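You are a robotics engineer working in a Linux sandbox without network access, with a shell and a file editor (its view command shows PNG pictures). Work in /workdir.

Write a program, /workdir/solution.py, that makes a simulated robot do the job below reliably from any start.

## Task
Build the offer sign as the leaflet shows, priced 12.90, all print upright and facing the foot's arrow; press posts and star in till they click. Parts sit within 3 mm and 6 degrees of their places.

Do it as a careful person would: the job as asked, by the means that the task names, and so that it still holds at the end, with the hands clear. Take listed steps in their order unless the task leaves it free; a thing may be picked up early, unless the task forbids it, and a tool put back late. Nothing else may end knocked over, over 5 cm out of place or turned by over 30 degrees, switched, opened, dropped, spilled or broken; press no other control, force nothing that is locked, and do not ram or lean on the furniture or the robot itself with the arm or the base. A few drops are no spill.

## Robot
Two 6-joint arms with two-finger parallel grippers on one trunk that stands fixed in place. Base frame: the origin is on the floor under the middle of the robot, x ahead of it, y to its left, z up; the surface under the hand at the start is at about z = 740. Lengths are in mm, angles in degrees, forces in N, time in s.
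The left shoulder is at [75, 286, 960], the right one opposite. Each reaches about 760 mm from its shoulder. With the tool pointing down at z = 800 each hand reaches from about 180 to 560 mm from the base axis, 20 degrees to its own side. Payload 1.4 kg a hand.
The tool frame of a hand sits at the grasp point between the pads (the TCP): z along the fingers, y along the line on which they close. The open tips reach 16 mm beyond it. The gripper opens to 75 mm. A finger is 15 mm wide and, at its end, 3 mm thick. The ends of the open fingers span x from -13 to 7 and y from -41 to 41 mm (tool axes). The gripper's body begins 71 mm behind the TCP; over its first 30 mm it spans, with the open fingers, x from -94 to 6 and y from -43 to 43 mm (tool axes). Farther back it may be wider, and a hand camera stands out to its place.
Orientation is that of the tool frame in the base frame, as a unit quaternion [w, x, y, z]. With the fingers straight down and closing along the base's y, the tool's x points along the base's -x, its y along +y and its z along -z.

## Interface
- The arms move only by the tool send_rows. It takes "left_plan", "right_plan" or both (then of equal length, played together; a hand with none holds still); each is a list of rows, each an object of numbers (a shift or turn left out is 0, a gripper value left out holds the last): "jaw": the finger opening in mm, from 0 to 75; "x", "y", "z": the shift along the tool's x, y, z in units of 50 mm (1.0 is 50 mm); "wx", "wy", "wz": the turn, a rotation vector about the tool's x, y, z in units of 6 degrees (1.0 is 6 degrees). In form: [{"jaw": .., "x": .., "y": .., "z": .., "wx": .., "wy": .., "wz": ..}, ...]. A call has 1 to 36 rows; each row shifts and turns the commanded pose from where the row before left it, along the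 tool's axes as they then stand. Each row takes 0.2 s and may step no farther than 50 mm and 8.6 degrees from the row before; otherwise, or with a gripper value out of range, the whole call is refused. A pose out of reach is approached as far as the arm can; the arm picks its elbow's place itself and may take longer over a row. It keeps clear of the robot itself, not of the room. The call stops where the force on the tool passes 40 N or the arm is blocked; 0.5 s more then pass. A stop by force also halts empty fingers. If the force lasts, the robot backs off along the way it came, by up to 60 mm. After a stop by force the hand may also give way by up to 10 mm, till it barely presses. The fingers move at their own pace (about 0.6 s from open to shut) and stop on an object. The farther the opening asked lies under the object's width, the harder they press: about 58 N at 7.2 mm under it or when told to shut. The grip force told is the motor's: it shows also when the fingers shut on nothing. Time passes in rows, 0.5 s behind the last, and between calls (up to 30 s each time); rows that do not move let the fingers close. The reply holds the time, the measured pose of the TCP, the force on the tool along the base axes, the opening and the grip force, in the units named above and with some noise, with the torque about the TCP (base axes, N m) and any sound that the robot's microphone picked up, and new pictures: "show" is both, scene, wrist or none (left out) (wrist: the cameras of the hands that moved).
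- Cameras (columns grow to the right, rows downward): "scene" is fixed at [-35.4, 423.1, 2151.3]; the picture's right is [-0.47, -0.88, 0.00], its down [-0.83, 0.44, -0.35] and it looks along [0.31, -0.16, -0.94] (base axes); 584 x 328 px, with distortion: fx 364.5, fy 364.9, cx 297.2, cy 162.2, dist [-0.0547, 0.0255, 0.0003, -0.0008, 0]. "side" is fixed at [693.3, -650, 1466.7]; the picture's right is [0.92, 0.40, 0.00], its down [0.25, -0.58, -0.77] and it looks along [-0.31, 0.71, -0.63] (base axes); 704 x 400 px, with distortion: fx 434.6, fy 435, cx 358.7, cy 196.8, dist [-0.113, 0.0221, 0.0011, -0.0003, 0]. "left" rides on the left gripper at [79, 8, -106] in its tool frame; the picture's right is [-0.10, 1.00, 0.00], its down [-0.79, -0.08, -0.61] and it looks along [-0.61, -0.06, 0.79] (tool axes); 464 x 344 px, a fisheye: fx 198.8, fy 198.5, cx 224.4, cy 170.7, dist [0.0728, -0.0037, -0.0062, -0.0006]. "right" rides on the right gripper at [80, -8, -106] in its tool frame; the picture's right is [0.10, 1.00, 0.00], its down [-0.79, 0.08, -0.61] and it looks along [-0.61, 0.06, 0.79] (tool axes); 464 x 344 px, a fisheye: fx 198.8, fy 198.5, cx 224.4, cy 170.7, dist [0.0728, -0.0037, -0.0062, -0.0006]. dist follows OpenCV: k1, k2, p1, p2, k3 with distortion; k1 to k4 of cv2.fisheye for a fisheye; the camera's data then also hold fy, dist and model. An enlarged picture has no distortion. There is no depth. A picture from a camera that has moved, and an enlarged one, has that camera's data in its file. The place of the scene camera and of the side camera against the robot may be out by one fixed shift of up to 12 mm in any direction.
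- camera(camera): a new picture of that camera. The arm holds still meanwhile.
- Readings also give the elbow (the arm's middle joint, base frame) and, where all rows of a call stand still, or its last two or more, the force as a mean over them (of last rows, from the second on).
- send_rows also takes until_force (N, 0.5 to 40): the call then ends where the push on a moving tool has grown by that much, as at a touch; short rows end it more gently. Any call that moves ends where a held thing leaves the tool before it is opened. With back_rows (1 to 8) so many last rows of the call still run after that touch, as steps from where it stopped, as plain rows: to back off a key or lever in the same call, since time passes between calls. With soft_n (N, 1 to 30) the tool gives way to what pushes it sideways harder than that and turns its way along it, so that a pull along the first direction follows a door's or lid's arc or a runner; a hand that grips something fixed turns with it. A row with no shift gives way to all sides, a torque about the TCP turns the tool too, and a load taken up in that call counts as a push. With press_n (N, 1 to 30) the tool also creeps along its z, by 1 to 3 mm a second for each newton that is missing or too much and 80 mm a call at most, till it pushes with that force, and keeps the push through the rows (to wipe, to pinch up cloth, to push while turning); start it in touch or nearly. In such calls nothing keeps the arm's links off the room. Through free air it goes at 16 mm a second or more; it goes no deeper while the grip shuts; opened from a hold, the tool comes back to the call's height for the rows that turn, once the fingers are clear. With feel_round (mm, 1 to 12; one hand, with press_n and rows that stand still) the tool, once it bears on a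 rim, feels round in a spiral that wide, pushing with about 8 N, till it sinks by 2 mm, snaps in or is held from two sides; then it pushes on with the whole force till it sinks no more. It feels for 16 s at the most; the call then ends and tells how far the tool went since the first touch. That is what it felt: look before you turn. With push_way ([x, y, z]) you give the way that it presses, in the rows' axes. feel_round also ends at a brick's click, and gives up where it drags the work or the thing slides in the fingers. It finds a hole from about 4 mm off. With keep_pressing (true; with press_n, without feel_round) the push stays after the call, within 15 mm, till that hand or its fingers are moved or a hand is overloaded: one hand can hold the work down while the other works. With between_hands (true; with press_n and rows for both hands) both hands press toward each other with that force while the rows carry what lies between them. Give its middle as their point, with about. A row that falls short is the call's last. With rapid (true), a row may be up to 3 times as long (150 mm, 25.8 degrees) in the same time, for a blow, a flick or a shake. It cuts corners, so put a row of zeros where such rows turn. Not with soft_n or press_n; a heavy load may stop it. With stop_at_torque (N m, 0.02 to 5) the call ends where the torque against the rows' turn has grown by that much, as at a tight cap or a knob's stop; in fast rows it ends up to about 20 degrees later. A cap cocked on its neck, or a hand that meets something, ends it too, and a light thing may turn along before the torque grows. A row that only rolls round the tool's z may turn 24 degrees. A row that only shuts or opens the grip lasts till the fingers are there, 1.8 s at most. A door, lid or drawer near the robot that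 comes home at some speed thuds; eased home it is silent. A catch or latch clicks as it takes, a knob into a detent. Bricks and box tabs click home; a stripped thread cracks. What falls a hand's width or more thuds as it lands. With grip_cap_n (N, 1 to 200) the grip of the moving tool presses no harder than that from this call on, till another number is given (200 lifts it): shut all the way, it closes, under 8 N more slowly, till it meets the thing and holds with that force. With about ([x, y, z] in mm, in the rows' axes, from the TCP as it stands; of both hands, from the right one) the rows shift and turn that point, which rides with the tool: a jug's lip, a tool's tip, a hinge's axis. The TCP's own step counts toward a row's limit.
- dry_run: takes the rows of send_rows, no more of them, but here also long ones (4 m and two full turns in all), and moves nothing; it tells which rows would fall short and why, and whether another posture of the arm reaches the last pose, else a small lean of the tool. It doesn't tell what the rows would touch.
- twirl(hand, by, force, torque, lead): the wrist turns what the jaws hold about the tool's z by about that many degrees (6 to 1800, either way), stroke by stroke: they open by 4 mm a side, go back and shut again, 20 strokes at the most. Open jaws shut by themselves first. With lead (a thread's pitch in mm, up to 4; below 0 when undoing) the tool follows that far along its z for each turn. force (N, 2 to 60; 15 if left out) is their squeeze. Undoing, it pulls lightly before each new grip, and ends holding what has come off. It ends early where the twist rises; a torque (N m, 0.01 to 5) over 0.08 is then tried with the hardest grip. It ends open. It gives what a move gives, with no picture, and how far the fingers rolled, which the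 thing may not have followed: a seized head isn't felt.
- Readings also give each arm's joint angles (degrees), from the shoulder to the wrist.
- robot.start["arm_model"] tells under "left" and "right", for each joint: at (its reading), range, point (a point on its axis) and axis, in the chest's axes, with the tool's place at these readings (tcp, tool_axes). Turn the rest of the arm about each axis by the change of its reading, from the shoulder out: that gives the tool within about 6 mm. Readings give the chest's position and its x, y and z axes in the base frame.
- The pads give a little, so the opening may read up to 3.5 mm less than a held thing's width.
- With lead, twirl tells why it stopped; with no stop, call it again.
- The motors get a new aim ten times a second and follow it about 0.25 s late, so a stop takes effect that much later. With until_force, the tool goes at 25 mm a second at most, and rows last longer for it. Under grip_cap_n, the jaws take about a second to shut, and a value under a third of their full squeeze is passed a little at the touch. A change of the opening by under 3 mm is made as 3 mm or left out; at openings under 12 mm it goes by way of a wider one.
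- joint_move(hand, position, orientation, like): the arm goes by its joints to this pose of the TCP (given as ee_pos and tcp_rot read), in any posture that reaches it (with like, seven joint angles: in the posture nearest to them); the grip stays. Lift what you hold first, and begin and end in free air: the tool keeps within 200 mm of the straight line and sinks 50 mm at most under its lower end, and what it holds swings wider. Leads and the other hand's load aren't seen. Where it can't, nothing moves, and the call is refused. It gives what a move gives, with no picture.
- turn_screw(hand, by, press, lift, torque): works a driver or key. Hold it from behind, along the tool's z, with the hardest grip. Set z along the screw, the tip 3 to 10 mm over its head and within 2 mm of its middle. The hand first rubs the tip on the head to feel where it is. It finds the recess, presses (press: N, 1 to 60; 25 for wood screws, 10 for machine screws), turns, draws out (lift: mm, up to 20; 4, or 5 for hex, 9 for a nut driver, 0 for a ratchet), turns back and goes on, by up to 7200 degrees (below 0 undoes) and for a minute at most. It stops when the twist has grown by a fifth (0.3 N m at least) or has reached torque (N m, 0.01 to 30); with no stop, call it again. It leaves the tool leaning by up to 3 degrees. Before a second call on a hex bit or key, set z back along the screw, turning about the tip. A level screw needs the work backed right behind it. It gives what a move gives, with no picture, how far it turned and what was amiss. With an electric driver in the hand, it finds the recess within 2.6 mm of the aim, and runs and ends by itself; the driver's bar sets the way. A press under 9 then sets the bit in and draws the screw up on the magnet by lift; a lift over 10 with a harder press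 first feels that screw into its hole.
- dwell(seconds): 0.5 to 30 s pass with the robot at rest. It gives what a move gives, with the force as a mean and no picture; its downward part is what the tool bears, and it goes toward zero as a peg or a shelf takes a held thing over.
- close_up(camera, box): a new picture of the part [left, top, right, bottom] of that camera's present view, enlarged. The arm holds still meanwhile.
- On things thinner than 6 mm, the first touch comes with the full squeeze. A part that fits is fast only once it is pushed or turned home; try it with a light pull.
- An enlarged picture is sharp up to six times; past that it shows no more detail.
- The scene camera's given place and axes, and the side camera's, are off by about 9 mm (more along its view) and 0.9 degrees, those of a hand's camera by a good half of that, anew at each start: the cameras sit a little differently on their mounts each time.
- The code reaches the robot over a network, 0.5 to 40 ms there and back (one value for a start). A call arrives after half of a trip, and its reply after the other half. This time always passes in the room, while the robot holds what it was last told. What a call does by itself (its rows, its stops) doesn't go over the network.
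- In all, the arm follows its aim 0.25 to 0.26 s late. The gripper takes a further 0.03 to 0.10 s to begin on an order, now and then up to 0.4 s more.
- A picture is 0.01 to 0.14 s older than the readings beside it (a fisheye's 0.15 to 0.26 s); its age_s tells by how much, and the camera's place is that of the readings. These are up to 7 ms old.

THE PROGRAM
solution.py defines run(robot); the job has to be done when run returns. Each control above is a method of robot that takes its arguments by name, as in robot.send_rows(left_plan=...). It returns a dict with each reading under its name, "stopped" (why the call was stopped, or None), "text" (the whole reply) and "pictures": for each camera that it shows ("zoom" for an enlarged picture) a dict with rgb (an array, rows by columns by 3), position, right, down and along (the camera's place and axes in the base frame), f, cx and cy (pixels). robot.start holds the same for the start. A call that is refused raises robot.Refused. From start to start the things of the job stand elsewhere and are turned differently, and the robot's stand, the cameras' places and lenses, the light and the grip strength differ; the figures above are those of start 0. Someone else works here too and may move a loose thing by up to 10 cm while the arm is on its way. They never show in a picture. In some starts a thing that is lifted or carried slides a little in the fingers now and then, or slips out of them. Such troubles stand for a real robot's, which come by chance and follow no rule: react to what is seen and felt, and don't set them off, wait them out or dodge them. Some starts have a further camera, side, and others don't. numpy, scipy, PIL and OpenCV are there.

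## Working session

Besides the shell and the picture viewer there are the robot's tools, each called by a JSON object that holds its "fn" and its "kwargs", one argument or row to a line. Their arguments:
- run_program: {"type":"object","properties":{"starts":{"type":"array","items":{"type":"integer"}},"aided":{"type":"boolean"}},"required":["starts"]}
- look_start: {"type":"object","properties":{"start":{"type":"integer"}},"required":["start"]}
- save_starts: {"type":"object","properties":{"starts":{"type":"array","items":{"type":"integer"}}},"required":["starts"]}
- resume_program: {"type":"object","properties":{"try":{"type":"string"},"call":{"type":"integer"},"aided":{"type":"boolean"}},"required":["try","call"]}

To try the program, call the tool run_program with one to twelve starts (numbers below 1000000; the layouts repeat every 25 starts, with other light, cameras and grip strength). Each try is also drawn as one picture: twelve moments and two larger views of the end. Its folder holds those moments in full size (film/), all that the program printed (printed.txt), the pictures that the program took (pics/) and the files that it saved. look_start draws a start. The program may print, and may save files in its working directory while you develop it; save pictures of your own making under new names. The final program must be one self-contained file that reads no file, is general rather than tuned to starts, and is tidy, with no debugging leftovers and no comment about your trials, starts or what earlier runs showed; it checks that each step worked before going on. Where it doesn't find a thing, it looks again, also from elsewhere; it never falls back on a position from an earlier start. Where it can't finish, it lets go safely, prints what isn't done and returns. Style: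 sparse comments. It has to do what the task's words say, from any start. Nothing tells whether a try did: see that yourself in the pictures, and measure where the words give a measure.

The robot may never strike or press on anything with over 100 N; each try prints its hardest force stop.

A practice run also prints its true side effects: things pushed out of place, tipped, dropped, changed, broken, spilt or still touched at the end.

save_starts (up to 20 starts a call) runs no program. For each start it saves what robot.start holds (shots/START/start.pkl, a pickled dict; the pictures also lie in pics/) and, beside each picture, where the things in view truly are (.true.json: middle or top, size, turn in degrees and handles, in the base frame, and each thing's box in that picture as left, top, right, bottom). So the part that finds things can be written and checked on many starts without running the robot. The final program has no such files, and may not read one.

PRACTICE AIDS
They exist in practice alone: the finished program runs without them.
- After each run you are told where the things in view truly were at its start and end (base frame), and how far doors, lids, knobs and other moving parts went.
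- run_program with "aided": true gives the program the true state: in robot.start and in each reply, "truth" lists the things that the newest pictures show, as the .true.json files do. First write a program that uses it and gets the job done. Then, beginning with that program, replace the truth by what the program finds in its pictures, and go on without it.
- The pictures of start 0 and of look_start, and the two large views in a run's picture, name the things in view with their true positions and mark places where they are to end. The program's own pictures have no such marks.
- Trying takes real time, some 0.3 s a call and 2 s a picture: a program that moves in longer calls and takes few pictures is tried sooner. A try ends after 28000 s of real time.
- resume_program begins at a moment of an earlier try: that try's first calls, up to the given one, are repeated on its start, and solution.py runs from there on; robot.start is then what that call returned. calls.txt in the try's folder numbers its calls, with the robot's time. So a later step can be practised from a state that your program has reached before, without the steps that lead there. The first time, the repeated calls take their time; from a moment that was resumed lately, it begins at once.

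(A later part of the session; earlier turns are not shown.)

View /workdir/runs/044_start50/film.png

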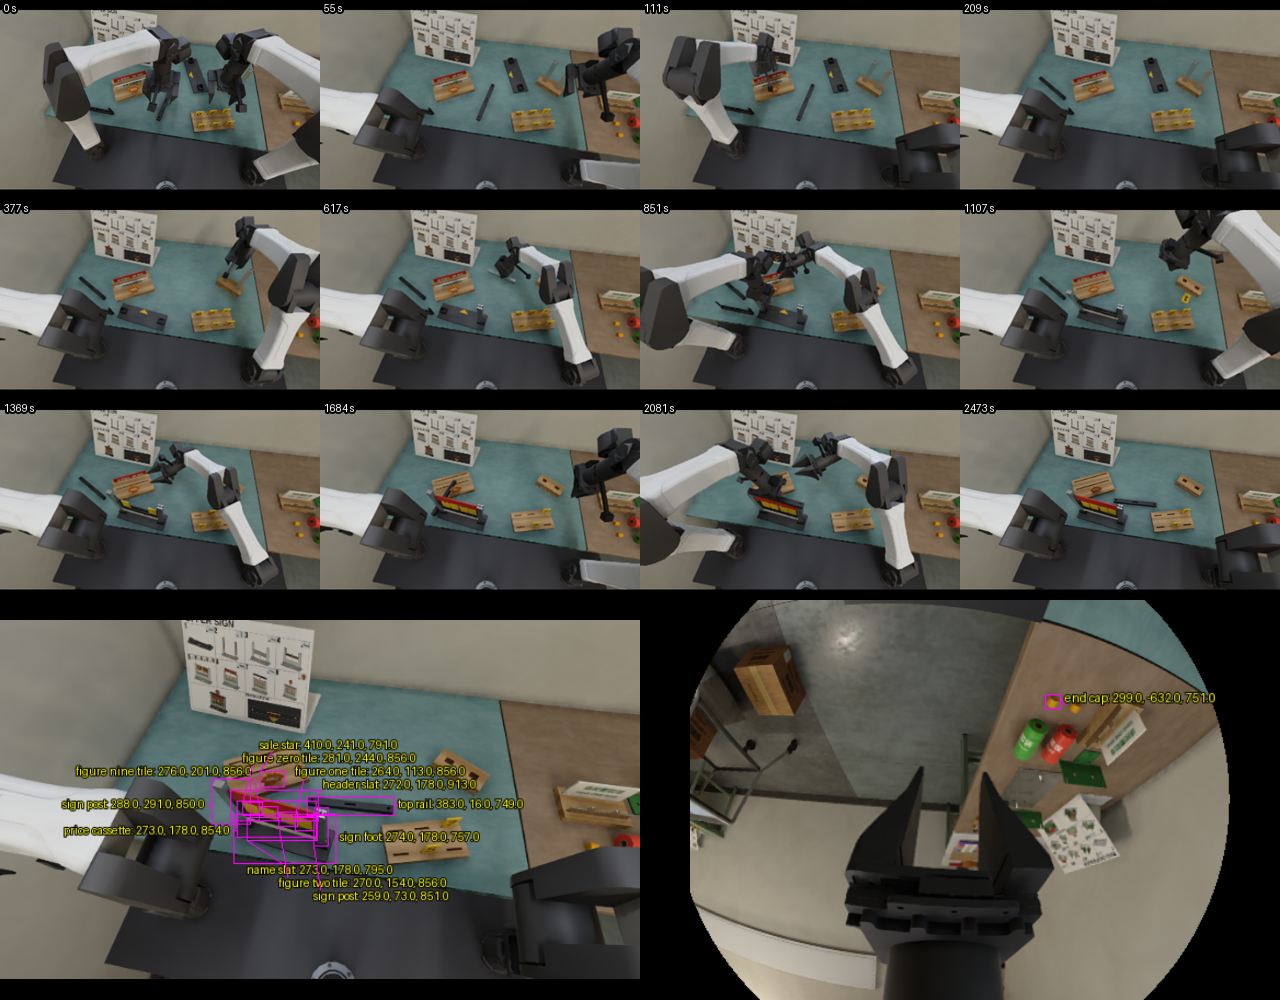

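```bash
cd /workdir; ls; wc -l src/*.py
```

```text
an1.py
an2.py
an3.py
an4.py
an5.py
ck.py
dev.py
ed.py
ex
lay.py
lg.sh
meas.py
meas2.py
meas3.py
mk.py
mock.py
mont.py
p1.py
p10.py
p11.py
p12.py
p2.py
p3.py
p4.py
p5.py
p6.py
p7.py
p8.py
p9.py
pics
plot.py
runs
shots
solution.py
src
src_037
src_040
src_042
start0
t.py
t10.py
t11.py
t12.py
t13.py
t14.py
t15.py
t16.py
t17.py
t18.py
t19.py
t2.py
t3.py
t4.py
t5.py
t6.py
t7.py
t8.py
t9.py
v
   121 src/a_geom.py
   172 src/b_shapes.py
   283 src/c_fit.py
   253 src/d_find.py
    81 src/dbg.py
   264 src/e_arm.py
    38 src/exp0.py
   270 src/f_cell.py
   550 src/g_plan.py
   158 src/h_job.py
   391 src/i_build.py
   274 src/j_rescue.py
     9 src/k_run.py
    42 src/kin0.py
  2906 total
```

```bash
cd /workdir; cat src/a_geom.py src/b_shapes.py; cat mk.py ex/e8.py src/dbg.py
```

```text
"""Builds the offer sign with two soft arms, guided by edge models fitted to the hand cameras' pictures."""
import copy
import functools
import itertools
import re
from typing import NamedTuple

import cv2
import numpy as np
from scipy.ndimage import maximum_filter1d
from scipy.sparse.csgraph import dijkstra
from scipy.spatial import ConvexHull, KDTree
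from scipy.spatial.distance import cdist
from scipy.spatial.transform import Rotation


class Trouble(Exception):
    """A step did not work out."""


# ---------------------------------------------------------------- poses (mm, degrees)

DEG = np.pi / 180
EX, EY, EZ = np.eye(3)
TABLE = 740.0


def rot(v):
    return cv2.Rodrigues(np.asarray(v, float) * DEG)[0]


def rotvec(R):
    v = np.array([R[2, 1] - R[1, 2], R[0, 2] - R[2, 0], R[1, 0] - R[0, 1]]) / 2
    s, c = np.linalg.norm(v), (np.trace(R) - 1) / 2
    if s < 1e-6 and c < 0:
        return cv2.Rodrigues(np.ascontiguousarray(R))[0].ravel() / DEG
    return v * np.arctan2(s, c) / max(s, 1e-12) / DEG


def pose(p=(0, 0, 0), R=None):
    M = np.eye(4)
    M[:3, 3] = p
    if R is not None:
        M[:3, :3] = R
    return M


def shift(x=0.0, y=0.0, z=0.0):
    return pose((x, y, z))


def turn(x=0.0, y=0.0, z=0.0, about=(0, 0, 0)):
    R = rot((x, y, z))
    return pose(about - R @ np.asarray(about, float), R)


def inv(M):
    return pose(-M[:3, :3].T @ M[:3, 3], M[:3, :3].T)


def many(make, *values):
    return np.array([make(*v) for v in itertools.product(*values)])


def spread(poses, P):
    """The points in each of the poses."""
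    return P[:, :3] @ np.swapaxes(poses[..., :3, :3], -1, -2) + poses[..., None, :3, 3]


def apply(M, P):
    return np.asarray(P, float) @ M[:3, :3].T + M[:3, 3]


def nudge(d):
    return pose(d[:3], rot(d[3:]))


def delta(A, B):
    """B as seen from A: shift and rotation vector."""
    D = inv(A) @ B
    return np.r_[D[:3, 3], rotvec(D[:3, :3])]


def blend(A, B, t):
    return A @ nudge(delta(A, B) * t)


def flat(x, y, yaw, z=TABLE):
    return pose((x, y, z), rot((0, 0, yaw)))


def in_axes(R, sigmas):
    """Uncertainties along and about one frame's axes, restated for those in which that frame's turn is R."""
    return np.abs(np.kron(np.eye(2), R[:3, :3])) @ sigmas


def yaw_of(M):
    return np.arctan2(M[1, 0], M[0, 0]) / DEG


def tilt_of(M):
    return np.arccos(np.clip(M[2, 2], -1, 1)) / DEG


def wrap(a):
    return (a + 180) % 360 - 180


def norm(v):
    return float(np.linalg.norm(v))


def cross(a, b):
    return a[..., [1, 2, 0]] * b[..., [2, 0, 1]] - a[..., [2, 0, 1]] * b[..., [1, 2, 0]]


def tool(p, yaw=0.0, pitch=0.0, roll=0.0):
    """Fingers down, the camera toward -x turned by yaw; pitch leans them away from the camera's side."""
    return pose(p, rot((0, 0, yaw)) @ rot((0, -pitch, 0)) @ rot((roll, 0, 0)) @ np.diag([-1.0, 1, -1]))


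# ---------------------------------------------------------------- shapes: origin under the middle, print toward -y

def span(half, count):
    return np.linspace(-half, half, count)


class Shape:
    """Convex solids with their colours, edges to fit, boxes to keep clear of, and coloured spots to search for."""

    def __init__(self):
        self.planes, self.corners, self.colours, self.edges, self.boxes, self.spots = [], [], [], [], [], []

    def solid(self, points, colour=None):
        points = np.array(points, float)
        planes = np.unique(ConvexHull(points).equations.round(5), axis=0)
        self.planes.append(planes)
        self.corners.append(points)
        self.colours.append(colour)
        return self

    def line(self, *points, closed=False):
        points = list(points) + list(points[:1]) * closed
        self.edges += [np.array(pair, float) for pair in zip(points, points[1:])]
        return self

    def rect(self, x0, x1, y0, y1, z):
        return self.line((x0, y0, z), (x1, y0, z), (x1, y1, z), (x0, y1, z), closed=True)

    def ring(self, x, y, z, r):
        return self.line(*[(x + r * np.cos(a), y + r * np.sin(a), z) for a in np.arange(16) * np.pi / 8], closed=True)

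    def bound(self, *limits):
        limits = np.reshape(limits, (3, 2))
        self.boxes.append((limits.mean(1), np.ptp(limits, axis=1) / 2))
        return self

    def spot(self, colour, xs, ys, zs):
        self.spots += [(colour, p) for p in itertools.product(xs, ys, zs)]
        return self

    def rim(self, x, y, z):
        self.spot('table', span(x - 10, int(x / 16)), (-y, y), [z])
        return self.spot('table', (-x, x), span(y - 14, 2 + int(y / 20)), [z])

    def block(self, x0, x1, y0, y1, z0, z1, colour=None):
        return self.bound(x0, x1, y0, y1, z0, z1).solid(list(itertools.product((x0, x1), (y0, y1), (z0, z1))), colour)

    def box(self, x0, x1, y0, y1, z0, z1, colour=None, bottom=True):
        self.block(x0, x1, y0, y1, z0, z1, colour).rect(x0, x1, y0, y1, z1)
        if bottom:
            self.rect(x0, x1, y0, y1, z0)
        for x, y in itertools.product((x0, x1), (y0, y1)):
            self.line((x, y, z0), (x, y, z1))
        return self


class Frame:
    """A pose relative to a parent."""

    def __init__(self, name, local, shape=None, parent=None):
        self.name, self.local, self.shape, self.parent = name, local, shape, parent

    @property
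    def pose(self):
        return self.local if self.parent is None else self.parent.pose @ self.local

    def chain(self):
        return [self] + (self.parent.chain() if self.parent else [])

    def attach(self, parent):
        self.local = self.pose if parent is None else inv(parent.pose) @ self.pose
        self.parent = parent


SOCKET_X, SOCKET_TOP, SOCKET_FLOOR = 106.0, 34.0, 12.0
POST_TOP, PIN_TOP = 185.0, 197.0
POCKETS, POCKET_TOP = (-66.4, -24.1, 24.1, 66.4), 22.0
STAR_MIDDLE = 47.0


def foot_shape():
    s = Shape().box(-129.6, 129.6, -44.8, 44.8, 0, 11.4, 'dark')
    for x in (-SOCKET_X, SOCKET_X):
        s.box(x - 17.9, x + 17.9, -14.95, 14.95, 12, SOCKET_TOP, 'dark').rect(x - 12.35, x + 12.35, -9.4, 9.4, SOCKET_TOP)
    s.spot('dark', span(120, 8), (-35, 0, 35), [10]).spot('yellow', (-7, 7), (-25, -30), [10]).rim(142, 57, 10)
    arrow = [(0, -42.7), (26, -19.7), (-26, -19.7)]
    return s.solid([(x, y, z) for x, y in arrow for z in (11, 11.6)], 'yellow').line(*[(x, y, 11.6) for x, y in arrow], closed=True)


def post_shape():
    s = Shape().block(-5.8, 5.8, -3, 3, 0, POST_TOP).block(-12, 12, -9, 9, 0, 22).rect(-12, 12, -9, 9, 0).rect(-12, 12, -9, 9, 22)
    for y in (-1, 1):
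        s.block(-12, 12, 3 * y, 9 * y, 0, POST_TOP).rect(-12, 12, 4.55 * y, 9 * y, POST_TOP)
        for x in (-12, 12):
            s.line((x, 9 * y, 0), (x, 9 * y, POST_TOP)).line((x, 3 * y, 22), (x, 3 * y, POST_TOP - 10))
    return s.block(-3.5, 3.5, -3.5, 3.5, POST_TOP, PIN_TOP - 1).spot('white', [0], (-6, 6), [182])


def cassette_shape():
    s = Shape().box(-92, 92, -9, 9, 0, POCKET_TOP, 'dark').box(-4.2, 4.2, -4, 4, POCKET_TOP, 36.5, 'dark', bottom=False)
    for x in (-1, 1):
        s.box(87.4 * x, 99.5 * x, -2.5, 2.5, 0, 76, 'dark')
    for x in POCKETS:
        s.rect(x - 19.65, x + 19.65, -3, 3, POCKET_TOP)
    return s.spot('dark', span(90, 10), [0], [20]).spot('dark', (-93, 93), [0], (40, 50, 70)).rim(114, 23, 10)


def rail_shape():
    s = Shape().box(-120, 120, -11, 11, 0, 18, 'dark').rect(-15.5, 15.5, -3.1, 3.1, 18)
    s.spot('dark', span(114, 12), (-5, 5), [10]).rim(132, 22, 10)
    return s.ring(SOCKET_X, 0, 18, 4.7).ring(-SOCKET_X, 0, 18, 4.7)


def star_shape():
    def point(k):
        r = 26 if k % 2 else 34
        return r * np.sin(k * np.pi / 12), STAR_MIDDLE + r * np.cos(k * np.pi / 12)

    s = Shape().block(-15, 15, -2.5, 2.5, 0, STAR_MIDDLE, 'orange').bound(-32, 32, -2.5, 2.5, 20, 80)
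    for corners in [range(1, 24, 2)] + [(k - 1, k, k + 1) for k in range(0, 24, 2)]:
        s.solid([(x, y, z) for x, z in map(point, corners) for y in (-2.5, 2.5)], 'orange')
    outline = [point(k) for k in range(-10, 11)] + [(15, 17), (15, 0), (-15, 0), (-15, 17)]
    for y in (-2.5, 2.5):
        s.line(*[(x, y, z) for x, z in outline[:-4]]).line(*[(x, y, z) for x, z in outline[-4:]])
    return s.spot('orange', (-20, 0, 20), [0], (32, 62))


def plate_shape(length, height, colour):
    s = Shape().box(-length / 2, length / 2, -2.5, 2.5, 0, height, colour)
    return s if colour == 'white' else s.spot(colour, span(length / 2 - 8, 2 + length // 30), [0], [height - 10])


def block_shape(length, width, height):
    s = Shape().box(-length / 2, length / 2, -width / 2, width / 2, 0, height, 'wood')
    s.spot('wood', span(length / 2 - 8, 7), span(width / 2 - 8, 4), [height])
    return s.rim(length / 2 + 14, width / 2 + 14, 10)


def leaflet_shape():
    face = [(-210, 0, 0), (210, 0, 0), (210, 148, 257), (-210, 148, 257)]
    s = Shape().solid(face + [(x, y + 1, z) for x, y, z in face], 'white').line(*face, closed=True)
    s.solid([(x, y, z) for x in (-210, 210) for y, z in ((1, 0), (149, 255), (265, 0))])
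    for z in range(0, 257, 32):
        s.bound(-210, 210, 0.577 * z, 260, 0, min(z + 32, 257))
    for z in (10, 100, 180, 240):
        s.spot('white', (-200, 200) if z > 10 else span(200, 8), [0.577 * z], [z])
    s.spot('dark', (60, 100, 150, 180), [23], [40]).spot('table', span(200, 9), [-15], [0])
    return s.spot('table', (-225, 225), (0, 30), [0])


def finger_shape(side):
    """In the tool's axes, with the pad at y = 0."""
    def points(*P):
        return [(x, y * side, z) for x, y, z in P]

    a, b, c, d = (5, 0, 16), (5, 2.8, 16), (-7.3, 0, 16), (-7.3, 2.8, 16)
    kink, outer, inner, bend = (5, 7.3, -10.1), (5.5, 23.6, -50), (5, 3.2, -50), (5, 0, -10.1)
    heel, fin = (-25.9, 0, -10.1), (-45.4, 2.2, -25)
    s = Shape().solid(points(a, b, c, d, kink, bend, heel, (-25.9, 6.3, -10.1)), 'dark')
    s.solid(points(kink, bend, heel, (-25.9, 6.3, -10.1), fin, outer, inner, (-45.4, 4.2, -50), (-45.4, 21.6, -50)), 'dark')
    return s.line(*points(outer, kink, b, a, bend)).line(*points(a, c, heel, fin)).line(*points(b, d, c))


FOOT, POST, CASSETTE, RAIL, STAR = foot_shape(), post_shape(), cassette_shape(), rail_shape(), star_shape()
NAME, HEADER, TILE = plate_shape(199, 42, 'white'), plate_shape(199, 42, 'red'), plate_shape(38, 64, 'yellow')
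POST_BLOCK, SLAT_BLOCK, TILE_BLOCK = block_shape(150, 70, 34), block_shape(230, 150, 20), block_shape(210, 105, 22)
LEAFLET = leaflet_shape()
FINGERS = finger_shape(1), finger_shape(-1)
PALM = Shape().block(-60, 16, -62, 62, -95, -52, 'dark').block(-75, 0, -38, 38, -180, -95, 'dark')
LIMBS = (Shape().block(-45, 45, -45, 45, -45, 305), Shape().block(-100, -5, -42, 42, -20, 285),
         Shape().block(-88, 45, -42, 42, -15, 112))

import sys,glob
parts=[open(f).read().rstrip('\n')+'\n' for f in sorted(glob.glob('/workdir/src/[a-z]_*.py'))]
for f in sys.argv[1:]:
    if f.endswith('.py'): parts.append(open('/workdir/'+f).read())
cks=[sorted(glob.glob('/workdir/runs/'+f.replace(':','/ck_*')+'.b64'))[-1] for f in sys.argv[1:] if not f.endswith('.py')]
if cks:
    print(cks)
    parts.append('CKS='+repr([open(c).read() for c in cks])+'''
def resumed(robot):
    both=[restore(robot,c) for c in CKS]
    k=int(np.argmin([sum(norm(a.reading[:3,3]-robot.start[a.side+'_ee_pos']) for a in j.arms)+0.1*abs(e.get('t',0)-robot.start.get('time_s',0)) for j,e in both]))
    j,e=restore(robot,CKS[k]); j.list_steps(e['figs'])
    for s,d in zip(j.steps,e['st']): s.__dict__.update({k:v for k,v in d.items() if k!='allowed' or len(v)==len(s.rows)})
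    return j,e
''')
open('/workdir/solution.py','w').write('\n\n'.join(parts))
compile(open('/workdir/solution.py').read(),'s','exec')
FEET={0:(600,-85),1:(463,50),2:(467,113),3:(529,158),4:(549,43),5:(340,16),6:(546,-121),7:(535,142),8:(487,-2),9:(540,65),10:(545,202),11:(421,118),12:(723,-119)}
DROPS={0:[1,4,9],1:[2,10],4:[0,8],5:[2,9],6:[2,3],7:[3,8,10],9:[5,9],11:[0,7,8]}
_insert,_do,_list,_build=Job.insert,Job.do,Job.list_steps,Job.build
def insert(self,step):
    k=self.steps.index(step)
    if k in DBG.get('drops',[]):
        DBG['drops'].remove(k); arm,(x,height)=step.way.arm,step.lane[0]
        arm.resync(); path=self.route(arm,np.clip(arm.posture(self.over(step,height,x=x)),LOW-2,HIGH+2),margin=10)
        Q=np.vstack([arm.q,path]); Q=np.concatenate([np.linspace(a,b,2+int(np.abs(b-a).max())) for a,b in zip(Q,Q[1:])])
        rng=np.random.default_rng(int(DBG['t'])); n=int(len(Q)*rng.uniform(0.2,0.9))
        arm.follow(Q[1:n+2],rest=2); say('DROP',step.part.name,arm.hand.pose[:3,3])
        arm.hold(3,jaw=arm.opening+8); arm.hold(4); arm.hold(3,jaw=0)
        raise Trouble('dropped on purpose')
    return _insert(self,step)
def do(self,step):
    k=self.steps.index(step)
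    if DBG.get('last')!=k: DBG['last']=k; checkpoint(self,'step%d'%k,dict(figs=self.figures))
    return _do(self,step)
def list_steps(self,figures):
    self.figures=figures; _list(self,figures)
    s=min(FEET,key=lambda s:norm(self.foot.pose[:2,3]-FEET[s])); DBG['drops']=list(DROPS.get(s,[])) if 'CKS' not in globals() else []
def build(self):
    try: _build(self)
    except Trouble: raise
    except Exception: say(traceback.format_exc()[-500:]); raise
Job.insert,Job.do,Job.list_steps,Job.build=insert,do,list_steps,build
_run=run
def run(robot):
    if 'CKS' not in globals(): return _run(robot)
    j,e=resumed(robot)
    try:
        for st in j.undone(): j.persist(j.do,st)
        say('DONE')
    except (Trouble,robot.Refused) as e: say('GAVE UP',e)
    except Exception: say(traceback.format_exc()[-400:])
    j.withdraw()
# ---- development only
import pickle, time, io, base64, zlib, traceback
np.set_printoptions(precision=1,suppress=True,linewidth=200)
def overlay(view,targets,scene,scale=1.5,gap=5):
    e=Edges(view,targets,scene,[],gap)
    im=cv2.resize(view.rgb[:,:,::-1],None,fx=scale,fy=scale,interpolation=cv2.INTER_CUBIC)
    for u in e.uv: cv2.circle(im,tuple(np.rint(((u+.5)*scale-.5)*8).astype(int).tolist()),6,(255,0,255),-1,cv2.LINE_AA,3)
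    return im
DBG=dict(n=0,calls=0,t=0,reply=None,truth=None,log=open('log.txt','w'))
def log(*a):
    print(f"[{DBG['calls']} {DBG['t']:.0f}s]",*a,file=DBG['log'],flush=True)
def say(*a): log(*a); print(f"[{DBG['calls']} {DBG['t']:.0f}s]",*a)
def trace(F,tag=''):
    n=DBG['n']+1
    for v,t in F.jobs:
        DBG['n']+=1; cv2.imwrite(f"o_{DBG['n']:03d}_{tag}_{v.camera.name}.jpg",overlay(v,t,F.scene),[1,88])
    seen=[t for t in dict.fromkeys(F.targets) if F.targets.count(t)>=10]
    log(f'  fit#{n}',tag,'d%.1f'%norm(F.state),' '.join('%s %.0f/%.0f'%(t.name[:4]+t.name[4:].partition(' ')[2][:1],100*F.support(t),100*F.weakest(t)) for t in seen))
_call=Cell.call
def call(self,name,**a):
    r=_call(self,name,**a); DBG['calls']+=1; DBG['t']=r.get('time_s',DBG['t']); DBG['reply']=r
    if r.get('truth'): DBG['truth']=r['truth']
    extra=[l[:250] for l in r['text'].splitlines() if l.strip() and 'allow a turn' not in l and not l.startswith(('time_s','left_','right_','chest','picture','zoom','head pan','stops so far','stopped in'))] if name!='close_up' else []
    if r['stopped'] or extra: log('   !',name,r['stopped'],extra)
    return r
Cell.call=call
def truths():
    T={}
    for t in DBG['truth'] or []: T.setdefault(t['name'],[]).append(t)
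    return T
def _globals():
    return {k:v for k,v in globals().items() if isinstance(v,(type,Shape,Kind,Frame,Print)) and (not isinstance(v,type) or v.__module__==Frame.__module__)}
def checkpoint(job,tag,extra=None):
    ids={id(v):k for k,v in _globals().items()}; ids[id(job.robot)]='robot'; ids[id(FINGERS[0])]='F0'; ids[id(FINGERS[1])]='F1'; ids.update({id(s):'L%d'%k for k,s in enumerate(LIMBS)})
    class P(pickle.Pickler):
        def persistent_id(s,o):
            if isinstance(o,np.ndarray) and o.dtype==np.uint8 and o.ndim==3: return 'rgb %d %d'%o.shape[:2]
            return ids.get(id(o))
    b=io.BytesIO(); steps=job.steps; job.steps=[]
    P(b).dump((job,dict(extra or {},t=DBG['t'],st=[{k:getattr(s,k) for k in ('part','way','entered','pressed','misses','done','allowed')} for s in steps]),DBG['calls']))
    job.steps=steps
    open(f"ck_{DBG['calls']:04d}_{tag}.b64",'w').write(base64.b64encode(zlib.compress(b.getvalue())).decode())
def restore(robot,text):
    G=_globals(); G.update(robot=robot,F0=FINGERS[0],F1=FINGERS[1],L0=LIMBS[0],L1=LIMBS[1],L2=LIMBS[2])
    class U(pickle.Unpickler):
        def persistent_load(s,k): return np.zeros([int(v) for v in k.split()[1:]]+[3],np.uint8) if k.startswith('rgb ') else G[k]
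    job,extra,DBG['calls']=U(io.BytesIO(zlib.decompress(base64.b64decode(text)))).load()
    return job,extra

def snap(j,tag):
    eyes,points=DBG['eyes']; e=eyes[-1]
    v=j.picture(e,points); DBG['n']+=1; cv2.imwrite(f"o_{DBG['n']:03d}_{tag}_{e.side}.jpg",overlay(v,j.things,j.things+j.hands()),[1,88])

def rectify(j,eyes,part):
    v=j.picture(eyes[-1],outline(part)); P=np.concatenate(part.shape.corners); lo,hi=P.min(0)-6,P.max(0)+6; k=7 if hi[0]<60 else 5
    sg=np.sign(apply(inv(part.pose),v.camera.pose[:3,3])[1])
    x,z=np.meshgrid(np.arange(lo[0],hi[0],1/k),np.arange(hi[2],lo[2],-1/k)); y=sg*(2.5 if hi[0]<60 else 9)
    im=sample(v.rgb,v.project(apply(part.pose,np.dstack([x,0*x+y,z])))[0])[:,:,::-1].copy()
    for e in part.shape.edges:
        if abs(e[:,1]-y).max()<.1: cv2.line(im,*[(int((p[0]-lo[0])*k),int((hi[2]-p[2])*k)) for p in e],(255,0,255),1)
    cv2.imwrite('rect_%s.png'%part.name.split()[-1],im)

_glide=Cell.glide
def glide(self,arm,G,*a,**k):
    _glide(self,arm,G,*a,**k); d=apply(arm.hand.pose,PAD)-apply(G,PAD)
    if norm(d)>7: log('   glide miss',arm.side,d,'want',arm.posture(G),'q',arm.q,'lead',arm.lead(),'bias',arm.bias)
Cell.glide=glide
_seated=Job.seated
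def seated(self,step,eyes):
    r=_seated(self,step,eyes)
    if DBG.get('rect') and step.part.name in DBG['rect']: rectify(self,eyes,step.part)
    return r
Job.seated=seated

def keep(j,hull,tag):
    DBG['k']=DBG.get('k',0)+1; ims=[]
    for v,m in hull.sights[-(3 if tag=='near' else 11):]:
        im=cv2.resize(v.rgb,(232,232))[:,:,::-1].astype(float); im[...,2]+=120*np.maximum(cv2.resize(m[...,0],(232,232)),0); im[...,0]+=90*(cv2.resize(m[...,0],(232,232))==0); ims.append(im.clip(0,255).astype(np.uint8))
    ims+=[0*ims[0]]*(-len(ims)%6); cv2.imwrite(f"h_{DBG['k']:02d}_{tag}.jpg",np.vstack([np.hstack(ims[k:k+6]) for k in range(0,len(ims),6)]))
    checkpoint(j,'hull%02d'%DBG['k'],dict(figs=j.figures,shape=hull.shape,views=[(cv2.imencode('.jpg',v.rgb,[1,95])[1].tobytes(),v.f,v.centre,v.camera.pose) for v,m in hull.sights],truth=DBG['truth']))
```

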